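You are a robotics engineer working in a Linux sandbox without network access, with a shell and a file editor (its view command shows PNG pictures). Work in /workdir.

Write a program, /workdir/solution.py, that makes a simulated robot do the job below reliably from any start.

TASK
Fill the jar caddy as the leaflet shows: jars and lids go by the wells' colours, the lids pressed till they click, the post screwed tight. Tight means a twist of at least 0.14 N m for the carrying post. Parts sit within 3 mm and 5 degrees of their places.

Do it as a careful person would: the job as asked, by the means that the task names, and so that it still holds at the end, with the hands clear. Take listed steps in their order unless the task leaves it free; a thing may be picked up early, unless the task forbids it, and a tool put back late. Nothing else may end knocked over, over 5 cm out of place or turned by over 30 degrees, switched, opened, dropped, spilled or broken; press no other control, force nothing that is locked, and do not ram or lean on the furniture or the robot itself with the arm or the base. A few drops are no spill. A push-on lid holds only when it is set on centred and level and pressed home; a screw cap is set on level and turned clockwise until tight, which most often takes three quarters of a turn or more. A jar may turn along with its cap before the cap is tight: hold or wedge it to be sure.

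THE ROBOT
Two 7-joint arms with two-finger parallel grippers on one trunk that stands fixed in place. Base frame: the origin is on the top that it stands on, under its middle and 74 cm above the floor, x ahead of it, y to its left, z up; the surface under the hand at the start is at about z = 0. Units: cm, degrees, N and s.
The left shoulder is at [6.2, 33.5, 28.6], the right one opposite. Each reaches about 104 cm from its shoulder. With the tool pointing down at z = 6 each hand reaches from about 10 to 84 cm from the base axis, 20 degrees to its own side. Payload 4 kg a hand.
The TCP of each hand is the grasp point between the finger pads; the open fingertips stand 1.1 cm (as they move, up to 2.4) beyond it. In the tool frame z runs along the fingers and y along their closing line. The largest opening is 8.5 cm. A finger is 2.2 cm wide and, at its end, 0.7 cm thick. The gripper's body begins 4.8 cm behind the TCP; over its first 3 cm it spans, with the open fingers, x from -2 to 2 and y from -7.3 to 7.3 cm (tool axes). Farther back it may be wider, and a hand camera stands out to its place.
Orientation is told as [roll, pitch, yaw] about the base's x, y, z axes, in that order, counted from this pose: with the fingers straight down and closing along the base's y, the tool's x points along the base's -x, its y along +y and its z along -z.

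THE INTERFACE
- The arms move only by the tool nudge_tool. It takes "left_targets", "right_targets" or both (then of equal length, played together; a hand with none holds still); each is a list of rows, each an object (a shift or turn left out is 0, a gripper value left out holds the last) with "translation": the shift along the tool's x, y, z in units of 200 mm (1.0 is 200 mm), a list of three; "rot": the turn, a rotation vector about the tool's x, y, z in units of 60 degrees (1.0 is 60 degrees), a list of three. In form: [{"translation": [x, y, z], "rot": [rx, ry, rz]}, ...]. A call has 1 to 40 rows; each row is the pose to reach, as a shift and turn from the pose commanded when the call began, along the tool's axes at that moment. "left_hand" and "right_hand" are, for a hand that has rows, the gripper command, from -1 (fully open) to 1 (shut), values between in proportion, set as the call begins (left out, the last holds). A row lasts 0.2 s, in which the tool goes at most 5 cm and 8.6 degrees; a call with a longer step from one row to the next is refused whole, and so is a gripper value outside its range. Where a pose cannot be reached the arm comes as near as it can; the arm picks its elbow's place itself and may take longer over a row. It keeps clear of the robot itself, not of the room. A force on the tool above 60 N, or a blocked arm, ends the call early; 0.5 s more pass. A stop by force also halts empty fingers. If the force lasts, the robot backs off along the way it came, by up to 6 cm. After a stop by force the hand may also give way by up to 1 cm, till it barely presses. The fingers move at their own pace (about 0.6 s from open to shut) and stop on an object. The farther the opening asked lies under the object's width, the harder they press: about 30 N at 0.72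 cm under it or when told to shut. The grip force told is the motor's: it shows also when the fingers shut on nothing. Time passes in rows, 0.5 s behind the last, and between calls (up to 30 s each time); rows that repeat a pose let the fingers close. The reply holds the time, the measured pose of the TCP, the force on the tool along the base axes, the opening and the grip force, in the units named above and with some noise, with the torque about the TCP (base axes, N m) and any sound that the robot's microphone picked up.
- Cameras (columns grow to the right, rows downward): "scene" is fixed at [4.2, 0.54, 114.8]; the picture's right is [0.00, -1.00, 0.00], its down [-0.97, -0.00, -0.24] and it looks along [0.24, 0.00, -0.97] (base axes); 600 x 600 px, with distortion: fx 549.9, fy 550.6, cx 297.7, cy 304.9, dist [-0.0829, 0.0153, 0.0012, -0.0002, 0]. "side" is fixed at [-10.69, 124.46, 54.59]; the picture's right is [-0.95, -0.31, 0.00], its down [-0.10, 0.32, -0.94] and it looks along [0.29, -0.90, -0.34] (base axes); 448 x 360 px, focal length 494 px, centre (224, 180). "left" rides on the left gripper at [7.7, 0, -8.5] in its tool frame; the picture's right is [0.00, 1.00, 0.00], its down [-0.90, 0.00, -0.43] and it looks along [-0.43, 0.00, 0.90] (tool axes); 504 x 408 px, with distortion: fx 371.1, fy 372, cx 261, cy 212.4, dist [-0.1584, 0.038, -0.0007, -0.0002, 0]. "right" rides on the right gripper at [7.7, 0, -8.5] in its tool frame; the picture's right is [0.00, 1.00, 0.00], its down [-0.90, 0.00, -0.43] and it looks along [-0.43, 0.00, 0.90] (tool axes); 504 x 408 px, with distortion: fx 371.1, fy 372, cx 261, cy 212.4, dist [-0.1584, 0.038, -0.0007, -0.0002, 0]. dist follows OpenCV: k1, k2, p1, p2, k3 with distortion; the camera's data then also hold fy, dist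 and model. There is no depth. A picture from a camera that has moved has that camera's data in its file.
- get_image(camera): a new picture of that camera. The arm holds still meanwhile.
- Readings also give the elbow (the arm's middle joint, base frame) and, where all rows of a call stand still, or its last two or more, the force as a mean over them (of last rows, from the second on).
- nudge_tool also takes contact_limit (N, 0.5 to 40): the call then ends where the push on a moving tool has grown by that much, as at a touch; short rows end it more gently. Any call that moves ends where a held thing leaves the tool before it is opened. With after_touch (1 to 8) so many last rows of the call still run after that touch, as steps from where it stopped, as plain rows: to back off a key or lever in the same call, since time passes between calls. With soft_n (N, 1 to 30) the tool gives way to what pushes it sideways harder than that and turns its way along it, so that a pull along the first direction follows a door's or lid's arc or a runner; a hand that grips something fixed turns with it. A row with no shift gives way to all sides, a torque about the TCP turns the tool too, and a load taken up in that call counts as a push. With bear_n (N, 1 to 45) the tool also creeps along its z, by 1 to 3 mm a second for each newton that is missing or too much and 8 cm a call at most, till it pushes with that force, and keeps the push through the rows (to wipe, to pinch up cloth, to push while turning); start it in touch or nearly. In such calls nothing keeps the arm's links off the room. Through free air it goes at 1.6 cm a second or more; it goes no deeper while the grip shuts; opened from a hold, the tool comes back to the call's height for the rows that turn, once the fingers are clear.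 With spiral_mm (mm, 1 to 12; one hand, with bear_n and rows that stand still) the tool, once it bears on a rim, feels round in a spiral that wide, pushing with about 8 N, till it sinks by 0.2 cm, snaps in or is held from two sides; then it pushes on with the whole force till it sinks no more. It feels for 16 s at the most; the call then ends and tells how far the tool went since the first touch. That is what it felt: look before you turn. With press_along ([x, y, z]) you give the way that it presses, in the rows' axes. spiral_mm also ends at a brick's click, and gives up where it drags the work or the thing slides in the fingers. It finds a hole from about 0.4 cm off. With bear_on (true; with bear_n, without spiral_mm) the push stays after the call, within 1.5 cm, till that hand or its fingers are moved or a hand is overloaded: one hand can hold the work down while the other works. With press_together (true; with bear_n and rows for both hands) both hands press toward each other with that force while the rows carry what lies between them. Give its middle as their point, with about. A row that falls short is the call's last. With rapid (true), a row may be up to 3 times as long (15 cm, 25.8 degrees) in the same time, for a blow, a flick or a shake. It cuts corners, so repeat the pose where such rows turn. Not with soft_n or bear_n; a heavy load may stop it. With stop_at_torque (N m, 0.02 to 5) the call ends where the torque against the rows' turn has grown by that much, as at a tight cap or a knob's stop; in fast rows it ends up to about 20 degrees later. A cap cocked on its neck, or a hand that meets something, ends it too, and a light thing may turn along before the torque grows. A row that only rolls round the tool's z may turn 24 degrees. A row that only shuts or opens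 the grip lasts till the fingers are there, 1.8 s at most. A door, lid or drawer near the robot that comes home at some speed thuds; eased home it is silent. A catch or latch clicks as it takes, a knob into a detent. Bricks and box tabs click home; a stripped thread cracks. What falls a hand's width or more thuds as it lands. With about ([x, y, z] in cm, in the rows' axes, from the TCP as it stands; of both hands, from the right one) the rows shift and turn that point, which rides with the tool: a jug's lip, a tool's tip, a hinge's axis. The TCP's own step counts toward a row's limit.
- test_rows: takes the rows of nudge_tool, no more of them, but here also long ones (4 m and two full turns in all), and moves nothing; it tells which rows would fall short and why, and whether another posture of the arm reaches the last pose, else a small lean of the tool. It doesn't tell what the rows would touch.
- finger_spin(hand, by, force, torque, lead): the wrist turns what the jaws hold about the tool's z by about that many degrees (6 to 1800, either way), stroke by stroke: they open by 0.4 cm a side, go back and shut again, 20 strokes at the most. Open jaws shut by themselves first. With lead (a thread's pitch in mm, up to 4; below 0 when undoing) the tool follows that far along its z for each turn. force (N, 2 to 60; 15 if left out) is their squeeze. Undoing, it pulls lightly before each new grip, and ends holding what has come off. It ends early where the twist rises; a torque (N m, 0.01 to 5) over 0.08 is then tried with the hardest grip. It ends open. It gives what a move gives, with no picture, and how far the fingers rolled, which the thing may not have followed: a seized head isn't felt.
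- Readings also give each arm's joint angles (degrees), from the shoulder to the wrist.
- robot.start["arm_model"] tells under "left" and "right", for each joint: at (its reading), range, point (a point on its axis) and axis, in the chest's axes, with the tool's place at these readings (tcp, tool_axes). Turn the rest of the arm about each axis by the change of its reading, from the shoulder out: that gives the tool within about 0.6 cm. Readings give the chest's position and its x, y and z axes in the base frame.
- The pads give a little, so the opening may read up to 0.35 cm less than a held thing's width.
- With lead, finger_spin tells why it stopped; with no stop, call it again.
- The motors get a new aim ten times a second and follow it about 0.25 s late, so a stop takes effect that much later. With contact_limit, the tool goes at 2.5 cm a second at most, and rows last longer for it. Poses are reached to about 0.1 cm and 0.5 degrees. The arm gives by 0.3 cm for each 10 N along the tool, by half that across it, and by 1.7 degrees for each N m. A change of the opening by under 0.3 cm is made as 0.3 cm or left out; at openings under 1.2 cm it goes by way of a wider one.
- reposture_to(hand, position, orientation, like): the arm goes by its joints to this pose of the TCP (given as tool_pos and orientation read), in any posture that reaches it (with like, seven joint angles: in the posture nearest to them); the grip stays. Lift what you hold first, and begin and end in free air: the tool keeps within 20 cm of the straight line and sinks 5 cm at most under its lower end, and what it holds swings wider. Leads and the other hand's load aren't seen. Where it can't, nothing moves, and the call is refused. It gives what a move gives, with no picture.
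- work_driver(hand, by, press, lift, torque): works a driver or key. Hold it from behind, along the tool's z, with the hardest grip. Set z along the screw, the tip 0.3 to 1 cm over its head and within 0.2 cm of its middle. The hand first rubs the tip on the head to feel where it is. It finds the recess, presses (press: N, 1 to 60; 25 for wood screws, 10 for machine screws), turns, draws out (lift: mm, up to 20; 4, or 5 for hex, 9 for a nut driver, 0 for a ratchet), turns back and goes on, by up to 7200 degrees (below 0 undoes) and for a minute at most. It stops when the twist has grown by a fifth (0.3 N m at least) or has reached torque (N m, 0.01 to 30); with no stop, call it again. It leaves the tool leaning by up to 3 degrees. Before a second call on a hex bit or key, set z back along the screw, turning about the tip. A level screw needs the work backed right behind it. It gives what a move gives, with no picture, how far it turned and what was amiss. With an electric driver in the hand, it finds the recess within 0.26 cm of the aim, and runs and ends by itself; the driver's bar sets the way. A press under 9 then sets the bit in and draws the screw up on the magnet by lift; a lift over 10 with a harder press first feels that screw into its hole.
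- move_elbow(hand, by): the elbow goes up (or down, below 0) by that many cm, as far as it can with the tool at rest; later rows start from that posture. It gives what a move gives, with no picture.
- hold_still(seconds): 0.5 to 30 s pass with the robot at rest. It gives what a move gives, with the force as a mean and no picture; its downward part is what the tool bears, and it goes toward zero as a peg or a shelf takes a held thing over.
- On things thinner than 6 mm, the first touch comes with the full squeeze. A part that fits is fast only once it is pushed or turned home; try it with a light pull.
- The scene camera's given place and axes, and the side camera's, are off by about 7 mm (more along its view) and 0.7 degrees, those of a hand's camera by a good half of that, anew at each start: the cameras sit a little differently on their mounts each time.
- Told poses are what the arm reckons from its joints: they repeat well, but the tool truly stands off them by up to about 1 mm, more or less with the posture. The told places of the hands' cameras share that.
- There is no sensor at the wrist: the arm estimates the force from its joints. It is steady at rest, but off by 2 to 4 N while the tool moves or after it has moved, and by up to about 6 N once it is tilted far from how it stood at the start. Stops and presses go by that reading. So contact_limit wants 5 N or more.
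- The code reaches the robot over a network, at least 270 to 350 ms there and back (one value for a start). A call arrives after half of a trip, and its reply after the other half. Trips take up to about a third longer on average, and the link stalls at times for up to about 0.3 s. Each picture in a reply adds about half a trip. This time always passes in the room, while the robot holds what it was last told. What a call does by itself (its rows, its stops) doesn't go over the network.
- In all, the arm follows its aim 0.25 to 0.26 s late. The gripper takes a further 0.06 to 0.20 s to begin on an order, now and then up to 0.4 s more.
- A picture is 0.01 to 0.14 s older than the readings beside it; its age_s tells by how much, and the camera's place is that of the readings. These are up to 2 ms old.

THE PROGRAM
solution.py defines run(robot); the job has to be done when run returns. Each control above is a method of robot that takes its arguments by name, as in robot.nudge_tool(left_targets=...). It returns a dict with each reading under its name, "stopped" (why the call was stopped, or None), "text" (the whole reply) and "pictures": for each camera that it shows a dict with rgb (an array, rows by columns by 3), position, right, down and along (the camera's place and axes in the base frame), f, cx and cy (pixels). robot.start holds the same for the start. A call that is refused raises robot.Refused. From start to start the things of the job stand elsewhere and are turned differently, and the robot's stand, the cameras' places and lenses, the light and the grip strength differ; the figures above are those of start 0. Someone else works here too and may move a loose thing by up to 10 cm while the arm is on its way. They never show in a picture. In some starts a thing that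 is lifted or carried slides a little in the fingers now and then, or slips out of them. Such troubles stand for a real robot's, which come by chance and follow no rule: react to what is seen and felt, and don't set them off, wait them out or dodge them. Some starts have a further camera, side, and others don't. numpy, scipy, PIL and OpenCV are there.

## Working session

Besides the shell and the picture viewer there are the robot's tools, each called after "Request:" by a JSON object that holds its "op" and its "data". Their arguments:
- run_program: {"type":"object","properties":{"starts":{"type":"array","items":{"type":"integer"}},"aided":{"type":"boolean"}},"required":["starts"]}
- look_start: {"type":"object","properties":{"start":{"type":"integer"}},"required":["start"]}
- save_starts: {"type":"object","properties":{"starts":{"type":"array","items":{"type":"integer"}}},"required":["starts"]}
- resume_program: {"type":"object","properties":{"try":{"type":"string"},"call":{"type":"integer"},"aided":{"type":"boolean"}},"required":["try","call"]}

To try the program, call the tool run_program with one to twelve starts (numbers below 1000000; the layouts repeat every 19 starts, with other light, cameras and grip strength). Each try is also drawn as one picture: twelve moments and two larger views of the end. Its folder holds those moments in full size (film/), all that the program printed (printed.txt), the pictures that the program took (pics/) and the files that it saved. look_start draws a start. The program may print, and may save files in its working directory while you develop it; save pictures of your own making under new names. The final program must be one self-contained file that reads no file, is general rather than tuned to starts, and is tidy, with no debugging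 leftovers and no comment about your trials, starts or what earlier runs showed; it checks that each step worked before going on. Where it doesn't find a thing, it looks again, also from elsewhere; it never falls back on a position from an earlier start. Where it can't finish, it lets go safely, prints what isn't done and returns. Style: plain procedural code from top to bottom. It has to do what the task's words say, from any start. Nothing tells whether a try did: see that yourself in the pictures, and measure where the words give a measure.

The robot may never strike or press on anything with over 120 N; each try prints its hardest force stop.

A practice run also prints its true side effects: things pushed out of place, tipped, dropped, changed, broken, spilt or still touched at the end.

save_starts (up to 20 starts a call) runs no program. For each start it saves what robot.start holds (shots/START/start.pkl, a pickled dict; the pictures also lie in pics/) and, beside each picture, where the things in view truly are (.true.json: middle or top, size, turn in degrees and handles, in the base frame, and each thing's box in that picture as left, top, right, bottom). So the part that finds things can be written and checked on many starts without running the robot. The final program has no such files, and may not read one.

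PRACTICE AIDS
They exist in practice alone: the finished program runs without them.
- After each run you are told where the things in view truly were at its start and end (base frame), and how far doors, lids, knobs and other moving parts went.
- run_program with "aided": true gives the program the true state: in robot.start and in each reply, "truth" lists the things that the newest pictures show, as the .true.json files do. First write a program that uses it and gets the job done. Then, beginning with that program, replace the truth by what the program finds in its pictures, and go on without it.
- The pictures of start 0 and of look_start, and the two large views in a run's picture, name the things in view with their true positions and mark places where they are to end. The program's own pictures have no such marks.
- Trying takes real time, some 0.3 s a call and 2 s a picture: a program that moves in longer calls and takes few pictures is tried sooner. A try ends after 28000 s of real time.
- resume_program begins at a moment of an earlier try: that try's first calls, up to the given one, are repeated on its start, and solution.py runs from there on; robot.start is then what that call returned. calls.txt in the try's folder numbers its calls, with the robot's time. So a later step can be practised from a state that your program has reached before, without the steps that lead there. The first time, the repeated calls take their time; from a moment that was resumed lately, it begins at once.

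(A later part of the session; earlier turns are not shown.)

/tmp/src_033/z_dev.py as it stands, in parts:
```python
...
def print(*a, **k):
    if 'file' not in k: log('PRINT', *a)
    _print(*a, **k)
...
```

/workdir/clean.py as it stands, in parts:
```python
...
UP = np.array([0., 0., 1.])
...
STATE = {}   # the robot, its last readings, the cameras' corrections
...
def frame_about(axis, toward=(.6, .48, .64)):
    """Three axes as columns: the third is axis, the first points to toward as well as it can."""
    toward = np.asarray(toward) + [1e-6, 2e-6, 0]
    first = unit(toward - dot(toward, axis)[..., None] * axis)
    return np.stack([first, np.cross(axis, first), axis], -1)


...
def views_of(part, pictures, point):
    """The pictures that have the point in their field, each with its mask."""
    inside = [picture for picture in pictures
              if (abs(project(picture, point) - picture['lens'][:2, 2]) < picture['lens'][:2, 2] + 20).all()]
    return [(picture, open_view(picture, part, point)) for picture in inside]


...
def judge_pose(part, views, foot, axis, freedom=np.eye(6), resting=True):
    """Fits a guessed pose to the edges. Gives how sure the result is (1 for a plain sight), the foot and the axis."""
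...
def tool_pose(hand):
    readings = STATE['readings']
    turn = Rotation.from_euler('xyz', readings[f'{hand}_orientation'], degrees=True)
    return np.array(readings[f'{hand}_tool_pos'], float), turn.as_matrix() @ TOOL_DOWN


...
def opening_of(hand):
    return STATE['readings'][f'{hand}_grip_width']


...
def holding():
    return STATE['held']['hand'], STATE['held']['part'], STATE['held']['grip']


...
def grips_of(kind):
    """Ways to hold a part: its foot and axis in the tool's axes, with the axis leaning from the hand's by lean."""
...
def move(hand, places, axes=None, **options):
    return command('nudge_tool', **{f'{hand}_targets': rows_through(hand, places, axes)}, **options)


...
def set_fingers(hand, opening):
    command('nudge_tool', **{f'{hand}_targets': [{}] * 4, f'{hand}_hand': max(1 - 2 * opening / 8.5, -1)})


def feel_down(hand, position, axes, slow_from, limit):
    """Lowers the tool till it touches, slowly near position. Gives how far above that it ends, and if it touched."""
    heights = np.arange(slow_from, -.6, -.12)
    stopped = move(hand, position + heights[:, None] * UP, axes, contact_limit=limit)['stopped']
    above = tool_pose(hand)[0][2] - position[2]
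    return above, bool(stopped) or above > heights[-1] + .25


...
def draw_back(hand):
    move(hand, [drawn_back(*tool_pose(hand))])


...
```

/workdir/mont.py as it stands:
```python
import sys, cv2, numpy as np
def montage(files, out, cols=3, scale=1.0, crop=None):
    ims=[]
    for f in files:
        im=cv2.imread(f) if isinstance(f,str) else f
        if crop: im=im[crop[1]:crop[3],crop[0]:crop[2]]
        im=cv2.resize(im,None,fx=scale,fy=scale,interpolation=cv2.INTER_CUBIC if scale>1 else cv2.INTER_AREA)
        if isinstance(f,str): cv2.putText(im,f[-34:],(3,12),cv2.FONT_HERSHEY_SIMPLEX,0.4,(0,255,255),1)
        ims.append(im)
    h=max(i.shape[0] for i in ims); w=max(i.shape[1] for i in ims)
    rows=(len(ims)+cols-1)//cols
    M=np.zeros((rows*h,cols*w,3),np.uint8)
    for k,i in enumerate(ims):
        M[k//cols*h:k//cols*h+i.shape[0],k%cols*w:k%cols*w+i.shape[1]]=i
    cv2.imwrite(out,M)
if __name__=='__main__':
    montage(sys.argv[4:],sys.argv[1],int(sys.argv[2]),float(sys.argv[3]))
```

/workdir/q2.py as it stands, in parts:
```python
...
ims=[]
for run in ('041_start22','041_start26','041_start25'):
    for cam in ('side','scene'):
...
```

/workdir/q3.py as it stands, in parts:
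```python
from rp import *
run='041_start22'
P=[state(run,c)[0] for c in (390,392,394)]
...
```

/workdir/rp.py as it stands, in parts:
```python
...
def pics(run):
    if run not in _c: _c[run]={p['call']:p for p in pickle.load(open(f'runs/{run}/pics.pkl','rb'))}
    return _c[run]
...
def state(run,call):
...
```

View /workdir/v/a.png

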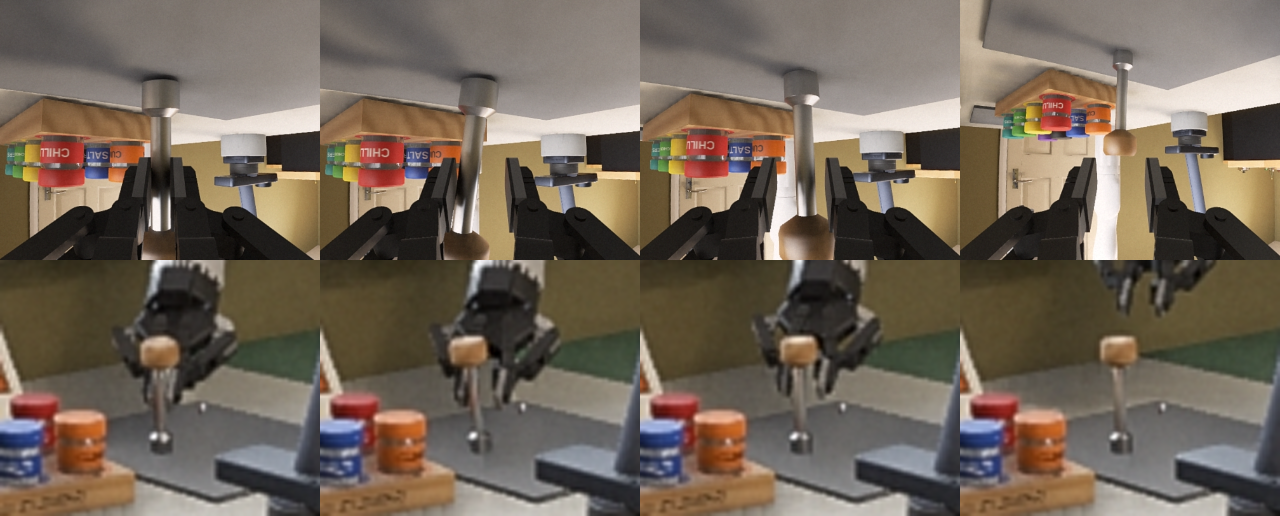

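```bash
cd /workdir && cat clean.py > solution.py && cat >> solution.py <<'E'


def run(robot):
    STATE.update(robot=robot, readings=dict(robot.start), heard='', held=None)
    hand = 'right'
    p, a = tool_pose(hand)
    for k, (opening, up) in enumerate([(1.8, 0), (1.8, 0), (1.8, .3), (1.8, .6), (1.8, .6), (2.9, -.5), (2.9, 0), (2.9, .3), (2.9, .6)]):
        if k:
            set_fingers(hand, 3.4); move(hand, [p + up * UP - 3 * a[:, 2], p + up * UP], a); set_fingers(hand, 0)
            move(hand, [p + (up + 1) * UP]); feel_down(hand, p + up * UP, a, .6, 6)
        w = opening_of(hand)
        set_fingers(hand, opening); robot.get_image(camera='right')
        draw_back(hand); robot.get_image(camera='right')
        print(k, opening, up, w, STATE['heard'])
        if w < .8: break
E
```

```text
(no output)
```

Request:
{"op": "resume_program", "data": {"try": "042_start22", "call": 536}}

```text
start 22: the program ran to its end; ended at 1439 s after 76 calls; force stops 0; side effects: none; picture: runs/045_start22/film.png
truly, at the start (base frame, cm): jar caddy middle [37.0, 3.2, 2.3], turned -99.0 degrees; caper jar middle [40.4, 41.2, 3.8], turned -111.0 degrees; pistachio jar middle [46.1, 33.2, 3.8], turned -91.0 degrees; lemon zest jar middle [25.9, 40.1, 3.8], turned 57.0 degrees; chilli jar middle [37.7, 23.2, 3.8], turned -93.0 degrees; garlic jar middle [12.5, 20.2, 3.0], turned 105.0 degrees; pepper jar middle [47.3, 23.5, 3.8], turned -10.0 degrees; salt jar middle [33.2, 33.2, 3.8], turned 117.0 degrees; cumin jar middle [21.1, 15.6, 2.1], turned 163.0 degrees; teal lid middle [32.7, -40.6, 1.5], turned -138.0 degrees; green lid middle [21.1, -39.1, 1.2], turned 20.0 degrees; yellow lid middle [47.4, -26.1, 1.6], turned -32.0 degrees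; red lid middle [19.4, -16.4, 0.8], turned -87.0 degrees; purple lid middle [43.5, -17.2, 1.6], turned -75.0 degrees; black lid middle [36.1, -15.4, 1.6], turned -92.0 degrees; blue lid middle [21.2, -30.1, 1.2], turned -60.0 degrees
truly, at the end (base frame, cm): jar caddy middle [37.1, 3.2, 2.3], turned -99.0 degrees; caper jar middle [42.7, 12.1, 4.3], turned -156.0 degrees; pistachio jar middle [41.7, 5.6, 4.3], turned -152.0 degrees; lemon zest jar middle [40.7, -0.7, 4.3], turned 135.0 degrees; chilli jar middle [39.6, -7.0, 4.3], turned -137.0 degrees; garlic jar middle [34.6, 13.3, 4.3], turned 75.0 degrees; pepper jar middle [33.6, 7.0, 4.3], turned 142.0 degrees; salt jar middle [32.5, 0.7, 4.3], turned 42.0 degrees; cumin jar middle [31.5, -5.6, 4.3], turned 94.0 degrees; teal lid middle [42.7, 12.1, 7.1], turned -57.0 degrees; green lid middle [41.7, 5.6, 7.1], turned 85.0 degrees; yellow lid middle [40.7, -0.7, 7.1], turned -79.0 degrees; red lid middle [39.6, -7.0, 7.1], turned -117.0 degrees; purple lid middle [34.6, 13.3, 7.1], turned -45.0 degrees; black lid middle [33.6, 7.0, 7.1], turned -77.0 degrees; blue lid middle [32.5, 0.7, 7.1], turned -125.0 degrees
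0 1.8 0 1.2 
1 1.8 0 1.2 
2 1.8 0.3 1.2 
3 1.8 0.6 1.2 
4 1.8 0.6 1.2 
5 2.9 -0.5 1.2 
6 2.9 0 1.16 
7 2.9 0.3 1.16 
8 2.9 0.6 1.16
```

```bash
cd /workdir && python - <<'E'
import glob,cv2,numpy as np,json
d=glob.glob('runs/045*')[0]
R=sorted(glob.glob(d+'/pics/*right.png'))
cv2.imwrite('v/a.png',np.vstack([np.hstack([cv2.resize(cv2.imread(f)[60:,170:350],(135,260)) for f in R[k::2]]) for k in (0,1)]))
E
```

```text
(no output)
```

View /workdir/v/a.png

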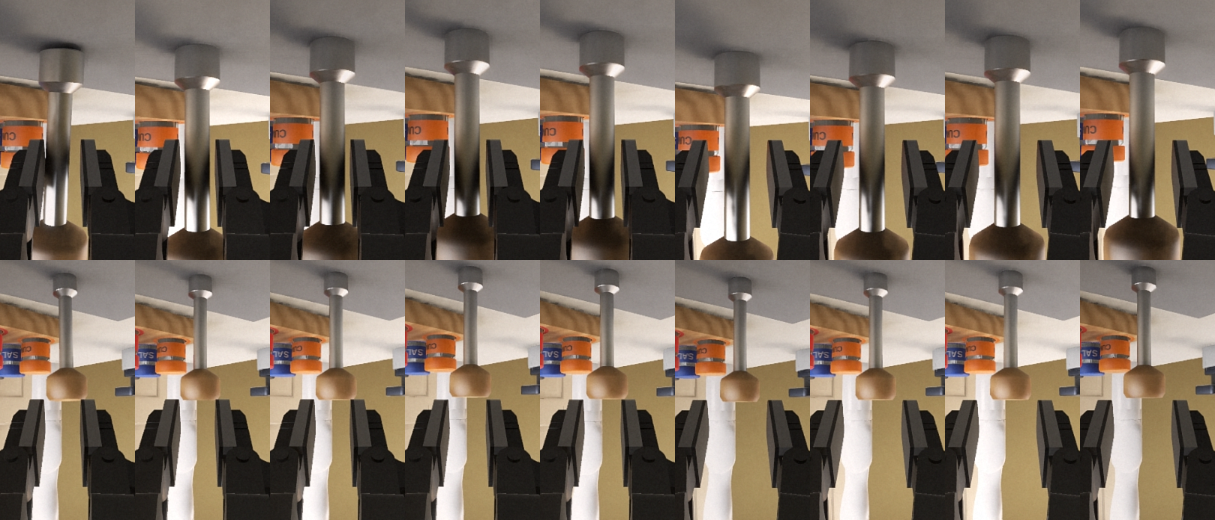

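```bash
cd /workdir && sed -n '/^def fit_part/,/^def views_of/p' src/b_vision.py; grep -n "judge_pose(\|fit_part(" src/*.py | cut -c1-60 | tr '\n' ' '
```

```text
def fit_part(part, views, foot, axis, freedom):
    """Fits a part's pose to its edges, by the shifts and turns that are the rows of freedom.

    Gives the share of edges that agree, the foot and the axis.
    """
    if not views:
        return 0, foot, axis
    pivot = foot + SHAPES[part['kind']]['mark'] * axis
    values = np.zeros(len(freedom))

    def moved(points, values, inverse=False):
        shift, turn = np.split(values @ freedom, 2)
        turn = cv2.Rodrigues(turn / 4)[0]
        return (points - pivot - shift) @ turn + pivot if inverse else (points - pivot) @ turn.T + pivot + shift

    for reach in (.45, .3, .2, .12, .12):
        base, tip = moved(np.array([foot, foot + axis]), values)
        edges = [find_edges(picture, mask, part_outline(part, base, tip - base, camera_pose(picture)[0]), reach)
                 for picture, mask in views]
        fixed = [moved(edge[0], values, inverse=True) for edge in edges]

        def errors(values):
            return np.concatenate([
                dot(project(picture, moved(points, values)) - edge[1], edge[2]) / grain(picture, pivot)
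                for (picture, _), points, edge in zip(views, fixed, edges)])

        values = least_squares(lambda v: np.r_[soften(errors(v), max(.8, 6 * reach)), v], values, max_nfev=10).x
    base, tip = moved(np.array([foot, foot + axis]), values)
    return (abs(errors(values)) < 1.3).sum() / (sum(edge[3] for edge in edges) + 5), base, tip - base


def grain(picture, point):
    """The pixels by which an edge at this point may well be off."""
    return max(1, 28 / np.linalg.norm(point - picture['eye']))


def views_of(part, pictures, point):
src/b_vision.py:409:def fit_part(part, views, foot, axis, fr src/b_vision.py:500:def judge_pose(part, views, foot, axis,  src/b_vision.py:502:    agreed, foot, axis = fit_part(part,  src/b_vision.py:504:        agreed, foot, axis = fit_part(pa src/b_vision.py:524:            sure, foot, axis = judge_pos src/b_vision.py:572:    match = judge_pose(part, views, base src/b_vision.py:582:    match = judge_pose(part, views, part src/b_vision.py:594:    matches = [judge_pose(part, views, b src/b_vision.py:608:        match = judge_pose(part, views_o src/e_task.py:59:    matches = [judge_pose(part, views, foot 
```

```bash
cd /workdir && export OMP_NUM_THREADS=1 && cat > q5.py <<'E'
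from rp import *
import os
R=C.Rotation
for run in ['042_start22','034_start69','041_start22','041_start23','041_start24','041_start25','041_start29','041_start26']:
    n=0
    for c,d in pics(run).items():
        h=d['held']
        if not h or h['part']['kind']!='post' or h['grip']['lean'] not in (-45,-55): continue
        n+=1
        if n>(3 if run[:3]=='042' else 1): break
        p,d=state(run,c); hand,part,grip=C.holding(); pos,axes=C.tool_pose(hand)
        g=[g for g in C.grips_of('post') if g['lean']==grip['lean']][0]
        part.update(foot=pos+axes@g['foot'],axis=axes@g['axis'])
        views=C.views_of(part,[p],pos); closing=axes[:,1]; st=5.3
        across,down,_=C.frame_about(closing,np.cross(closing,C.UP)).T
        fr=np.array([[*.1*axes[:,0],0,0,0],[*.1*axes[:,2],0,0,0],[*.1*closing,0,0,0]])
        out=[]
        for ang in range(-16,17,4):
            ax=R.from_rotvec(np.radians(ang)*closing).apply(part['axis']); f=part['foot']+st*(part['axis']-ax)
            s,f2,a2=C.judge_pose(part,views,f,ax,fr,resting=False); sh=(f2-f)@axes
            out.append(f'{s:.2f}({sh[0]:+.1f},{sh[2]:+.1f})')
        print(run[2:].replace('start',''),c,*out)
E
python q5.py
```

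```text
2_22 134 0.86(+0.0,+0.0) 0.84(+0.0,+0.0) 0.56(+0.0,-0.0) 0.62(+0.1,-0.0) 0.80(+0.0,-0.1) 0.85(+0.0,-0.1) 0.86(+0.0,-0.1) 0.91(+0.0,+0.0) 0.90(+0.0,+0.0)
2_22 137 0.70(+0.0,-0.0) 0.86(+0.0,+0.0) 0.75(+0.1,-0.1) 0.78(+0.0,-0.0) 0.86(-0.0,-0.0) 0.91(-0.0,-0.0) 0.98(-0.1,-0.0) 0.97(-0.1,+0.0) 1.01(-0.0,+0.1)
2_22 140 0.62(+0.1,+0.0) 0.52(+0.2,+0.0) 0.51(+0.2,+0.0) 0.62(+0.0,-0.0) 0.65(-0.0,-0.1) 0.68(+0.0,-0.1) 0.74(-0.0,-0.0) 0.75(-0.0,+0.1) 0.72(-0.0,+0.1)
4_69 419 0.46(-0.1,-0.0) 0.57(+0.2,+0.0) 0.63(+0.2,+0.1) 0.79(+0.2,+0.1) 0.76(+0.1,+0.1) 0.79(+0.1,+0.1) 0.63(+0.0,+0.0) 0.51(-0.0,-0.0) 0.57(-0.0,-0.0)
1_22 867 0.59(+0.1,-0.1) 0.62(+0.2,+0.0) 0.79(+0.2,-0.0) 0.84(+0.1,-0.0) 0.83(+0.1,+0.0) 0.80(-0.0,+0.1) 0.79(-0.0,+0.1) 0.71(-0.0,+0.1) 0.70(-0.0,+0.1)
1_23 576 0.51(+0.1,-0.1) 0.49(+0.0,-0.1) 0.70(+0.2,+0.0) 0.74(+0.1,-0.0) 0.70(-0.0,-0.0) 0.66(-0.0,+0.0) 0.60(-0.1,+0.0) 0.56(-0.1,-0.0) 0.43(-0.1,-0.1)
1_24 524 0.64(+0.1,-0.1) 0.56(+0.2,+0.0) 0.81(+0.2,-0.0) 0.90(+0.1,-0.0) 0.93(+0.0,+0.0) 0.86(-0.0,+0.1) 0.76(-0.0,+0.1) 0.63(-0.0,+0.1) 0.46(+0.0,+0.1)
1_25 610 0.51(+0.2,+0.0) 0.57(+0.2,-0.0) 0.74(+0.3,+0.0) 0.77(+0.2,+0.0) 0.88(+0.1,+0.1) 0.84(+0.0,+0.1) 0.66(-0.0,+0.1) 0.45(-0.1,+0.0) 0.40(-0.0,+0.0)
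1_29 492 0.10(+0.1,+0.0) 0.26(+0.2,+0.0) 0.30(+0.1,-0.0) 0.31(+0.0,-0.0) 0.31(-0.1,-0.0) 0.32(-0.1,+0.0) 0.26(-0.1,+0.0) 0.16(-0.1,-0.0) 0.24(-0.0,-0.0)
1_26 893 0.75(+0.1,-0.0) 0.64(+0.2,+0.0) 0.87(+0.2,+0.0) 0.98(+0.2,-0.0) 0.98(+0.1,+0.0) 0.90(-0.0,+0.0) 0.86(-0.0,+0.1) 0.67(+0.0,+0.1) 0.67(+0.0,+0.0)
```

```bash
cd /workdir && sed -n '/PLAN post/,$p' runs/042_start22/log.txt | sed -n 43,58p | cut -c1-140; tail -8 runs/042_start22/log.txt | cut -c1-140
```

```text
308 1791.9   find [('post', array([36.96, -3.57,  3.84]))]
308 1791.9 PLAN post left 0 final from [36.96 -3.57  3.84] [-0.   -0.01  1.  ] room 4.3/5.6 4.1
311 1819.7   track post 0.85 [ 1.13 -0.82  4.11] 
311 1819.7 PLAN post left 0 final from [38.09 -4.39  7.95] [0. 0. 1.] room 8.4/5.6 4.1
314 1823.8   track post 0.60 [-0.06  0.02  0.  ] 
319 1834.4 PRINT the fingers didn't get hold of the post
319 1834.4 PLAN post left 0 final from [38.03 -4.37  7.95] [0. 0. 1.] room 8.4/5.6 4.1
322 1837.8   track post 0.77 [-0.09 -0.11  0.  ] 
327 1847.5 PRINT the fingers didn't get hold of the post
327 1847.5 PLAN post left 0 final from [37.94 -4.47  7.95] [0. 0. 1.] room 8.4/5.6 4.1
330 1850.9   track post 0.80 [-5.32  1.88  0.3 ] 
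330 1850.9 PLAN post left -45 to [20.5   4.56  0.  ] [0. 0. 1.] from [32.63 -2.59  8.25] [ 0.42 -0.21  0.88] room 3.6/3.4 1.4
333 1864.8   track post 0.46 [-6.13  2.03 -5.08] 
333 1864.8 PLAN post left 90 to [16.55 -0.89  1.15] [0.71 0.71 0.06] from [26.5  -0.56  3.17] [ 0.94 -0.3   0.19] room -0.1/4.3 2.4
336 1881.1   track post 0.73 [10.53 -1.95 -0.81] 
336 1881.1 PLAN post left 0 final from [37.03 -2.51  2.36] [ 0.03 -0.01  1.  ] room 2.8/5.6 4.1
469 2122.6 PRINT the fingers didn't get hold of the post
470 2124.2 PLAN post left 0 final from [ 37.   -10.27   3.1 ] [0. 0. 1.] room 3.6/5.6 4.1
473 2126.8   track post 0.76 [-0.09  0.04  0.  ] 
478 2136.2 PRINT the fingers didn't get hold of the post
486 2164.1   caddy 0.95 [ 0.02  0.02 -0.04]
486 2164.1   inspected
487 2175.5 PRINT Not done: post
487 2175.5 END cpu 188
```

```bash
cd /workdir; ls; wc -l src/*; cat build.py; cat ed.py; cat rp.py; cat resume.py
```

```text
build.py
cal0.npy
cal0.py
cal1.pkl
cal1.py
clean.py
col1.pkl
col1.py
cover.py
dl.py
ed.py
ends.py
g.py
kin.py
late.py
leaf.py
leaf2.py
lg.py
m.py
m1.py
m2.py
mem.py
mont.py
pics
q1.py
q2.py
q3.py
q4.py
q5.py
resume.py
room.pkl
rp.py
runs
shots
solution.py
src
start0
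sv.py
t1.py
t10.py
t2.py
t3.py
t4.py
t5.py
t6.py
t7.py
t8.py
t9.py
u1.py
u2.py
u3.py
u4.py
u5.py
u6.py
u7.py
u8.py
v
w1.py
w10.py
w2.py
w3.py
w4.py
w5.py
w6.py
w7.py
w8.py
w9.py
world.pkl
x1.py
x2.py
x3.py
x4.py
x5.py
x6.py
x7.py
x8.py
x9.py
xlib.py
y1.py
  195 src/a_base.py
   58 src/arm0.py
  660 src/b_vision.py
  287 src/c_plan.py
  268 src/d_move.py
  379 src/e_task.py
   66 src/z_dev.py
   21 src/z_drop.py
 1934 total
import sys,glob
parts=sorted(glob.glob('/workdir/src/[a-y]_*.py'))
text=''.join(open(p).read() for p in parts).rstrip()+'\n'
open('/workdir/clean.py','w').write(text)
if len(sys.argv)>1:
    open('/workdir/solution.py','w').write(text+''.join(open('/workdir/src/'+a).read() for a in sys.argv[1:] if a!='final'))
def sub(f,a,b):
    f='/workdir/src/'+f; s=open(f).read(); assert s.count(a)==1,(f,a,s.count(a)); open(f,'w').write(s.replace(a,b))
def fn(f,name,new):
    """replace a top-level function"""
    import re
    f='/workdir/src/'+f; s=open(f).read(); i=s.index(f'\ndef {name}(')+1
    m=re.search(r'\n\n\n(?=\S)',s[i:]); j=i+m.start() if m else len(s.rstrip())
    new=new.strip('\n')
    open(f,'w').write(s[:i]+new+s[j:] if new else s[:i]+s[j:].lstrip('\n'))
import os
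os.environ['OMP_NUM_THREADS']='1'; os.environ['OPENBLAS_NUM_THREADS']='1'
import pickle, copy, glob, numpy as np, cv2, time, sys
from PIL import Image
import clean as C
from mont import montage
np.set_printoptions(precision=2,suppress=True,linewidth=200)
JAR=dict(zip(C.COLOURS,['chilli','lemon zest','pistachio','caper','cumin','salt','pepper','garlic']))
def tname(p): return JAR[p['colour']]+' jar' if p['kind']=='jar' else p['name']
_c={}
def pics(run):
    if run not in _c: _c[run]={p['call']:p for p in pickle.load(open(f'runs/{run}/pics.pkl','rb'))}
    return _c[run]
def picture(run,call):
    d=pics(run)[call]
    files=sorted((f for f in glob.glob(f'runs/{run}/pics/*.png') if '/000_' not in f),key=lambda f:int(f.split('/')[-1].split('_')[0]))
    rgb=np.array(Image.open(files[list(pics(run)).index(call)-len(pics(run))]).convert('RGB'))
    return C.prepare_picture(dict(d['raw'],rgb=rgb),d['hand'],d['opening'])
def state(run,call):
    d=pics(run)[call]
    P,held=copy.deepcopy((d['PARTS'],d['held']))
    C.PARTS.clear(); C.PARTS.update(P); C.ROOM.clear(); C.ROOM.update(copy.deepcopy(d['ROOM']))
    if held: held['part']=C.PARTS[held['part']['name']]
    h=d['hand']; p,a=d['pose']
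    C.STATE.update(mount=copy.deepcopy(d['mount']),white=d['white'],held=held,shunned=[],moved=[],parked=set(),
        readings={h+'_tool_pos':p,h+'_orientation':C.Rotation.from_matrix(a@C.TOOL_DOWN).as_euler('xyz',degrees=True),h+'_grip_width':d['opening']})
    return picture(run,call),d
def terr(d,part,foot,axis):
    t=d['truth'].get(tname(part))
    if not t or foot is None: return None
    return foot+axis*C.SHAPES[part['kind']]['solids'][0][1]/2-t['centre']
def overlay(pic,items,s=1,at=None,half=100):
    im=cv2.resize(np.uint8(pic['rgb'][:,:,::-1]),None,fx=s,fy=s,interpolation=cv2.INTER_CUBIC)
    cols=[(255,255,0),(255,0,255),(0,255,0),(0,0,255)]
    for k,it in enumerate(items):
        X=C.part_outline(*it,C.camera_pose(pic)[0])[0] if isinstance(it,tuple) else it
        for u in C.project(pic,X):
            if abs(u).max()<2000: cv2.circle(im,tuple(np.int32(((u+.5)*s-.5)*16)),8 if s<2 else 20,cols[k%4],-1,cv2.LINE_AA,4)
    if at is not None:
        u=np.clip(C.project(pic,at),half,[504-half,408-half]).astype(int); im=im[(u[1]-half)*s:(u[1]+half)*s,(u[0]-half)*s:(u[0]+half)*s]
    return im
"""resume.py RUN CALL [extra hooks]: builds a solution.py that goes on from a logged picture"""
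import sys,pickle,base64,subprocess
run,call=sys.argv[1],int(sys.argv[2])
subprocess.run(['python','build.py','z_dev.py']+sys.argv[3:])
d=[p for p in pickle.load(open(f'runs/{run}/pics.pkl','rb')) if p['call']==call][0]
blob=base64.b64encode(pickle.dumps({k:d[k] for k in ('PARTS','ROOM','mount','white','held')})).decode()
open('solution.py','a').write(f'''

def survey():
    import base64
    d=pickle.loads(base64.b64decode('{blob}'))
    PARTS.clear(); PARTS.update(d['PARTS']); ROOM.update(d['ROOM']); STATE.update(mount=d['mount'],white=d['white'])
    for p in PARTS.values(): p.setdefault('askew',False); p.update(searches=0)
    STATE['readings'].update(STATE['robot'].hold_still(seconds=.5))
    if d['held']:
        STATE['held']=dict(d['held'],part=PARTS[d['held']['part']['name']])
        recover()
''')
```

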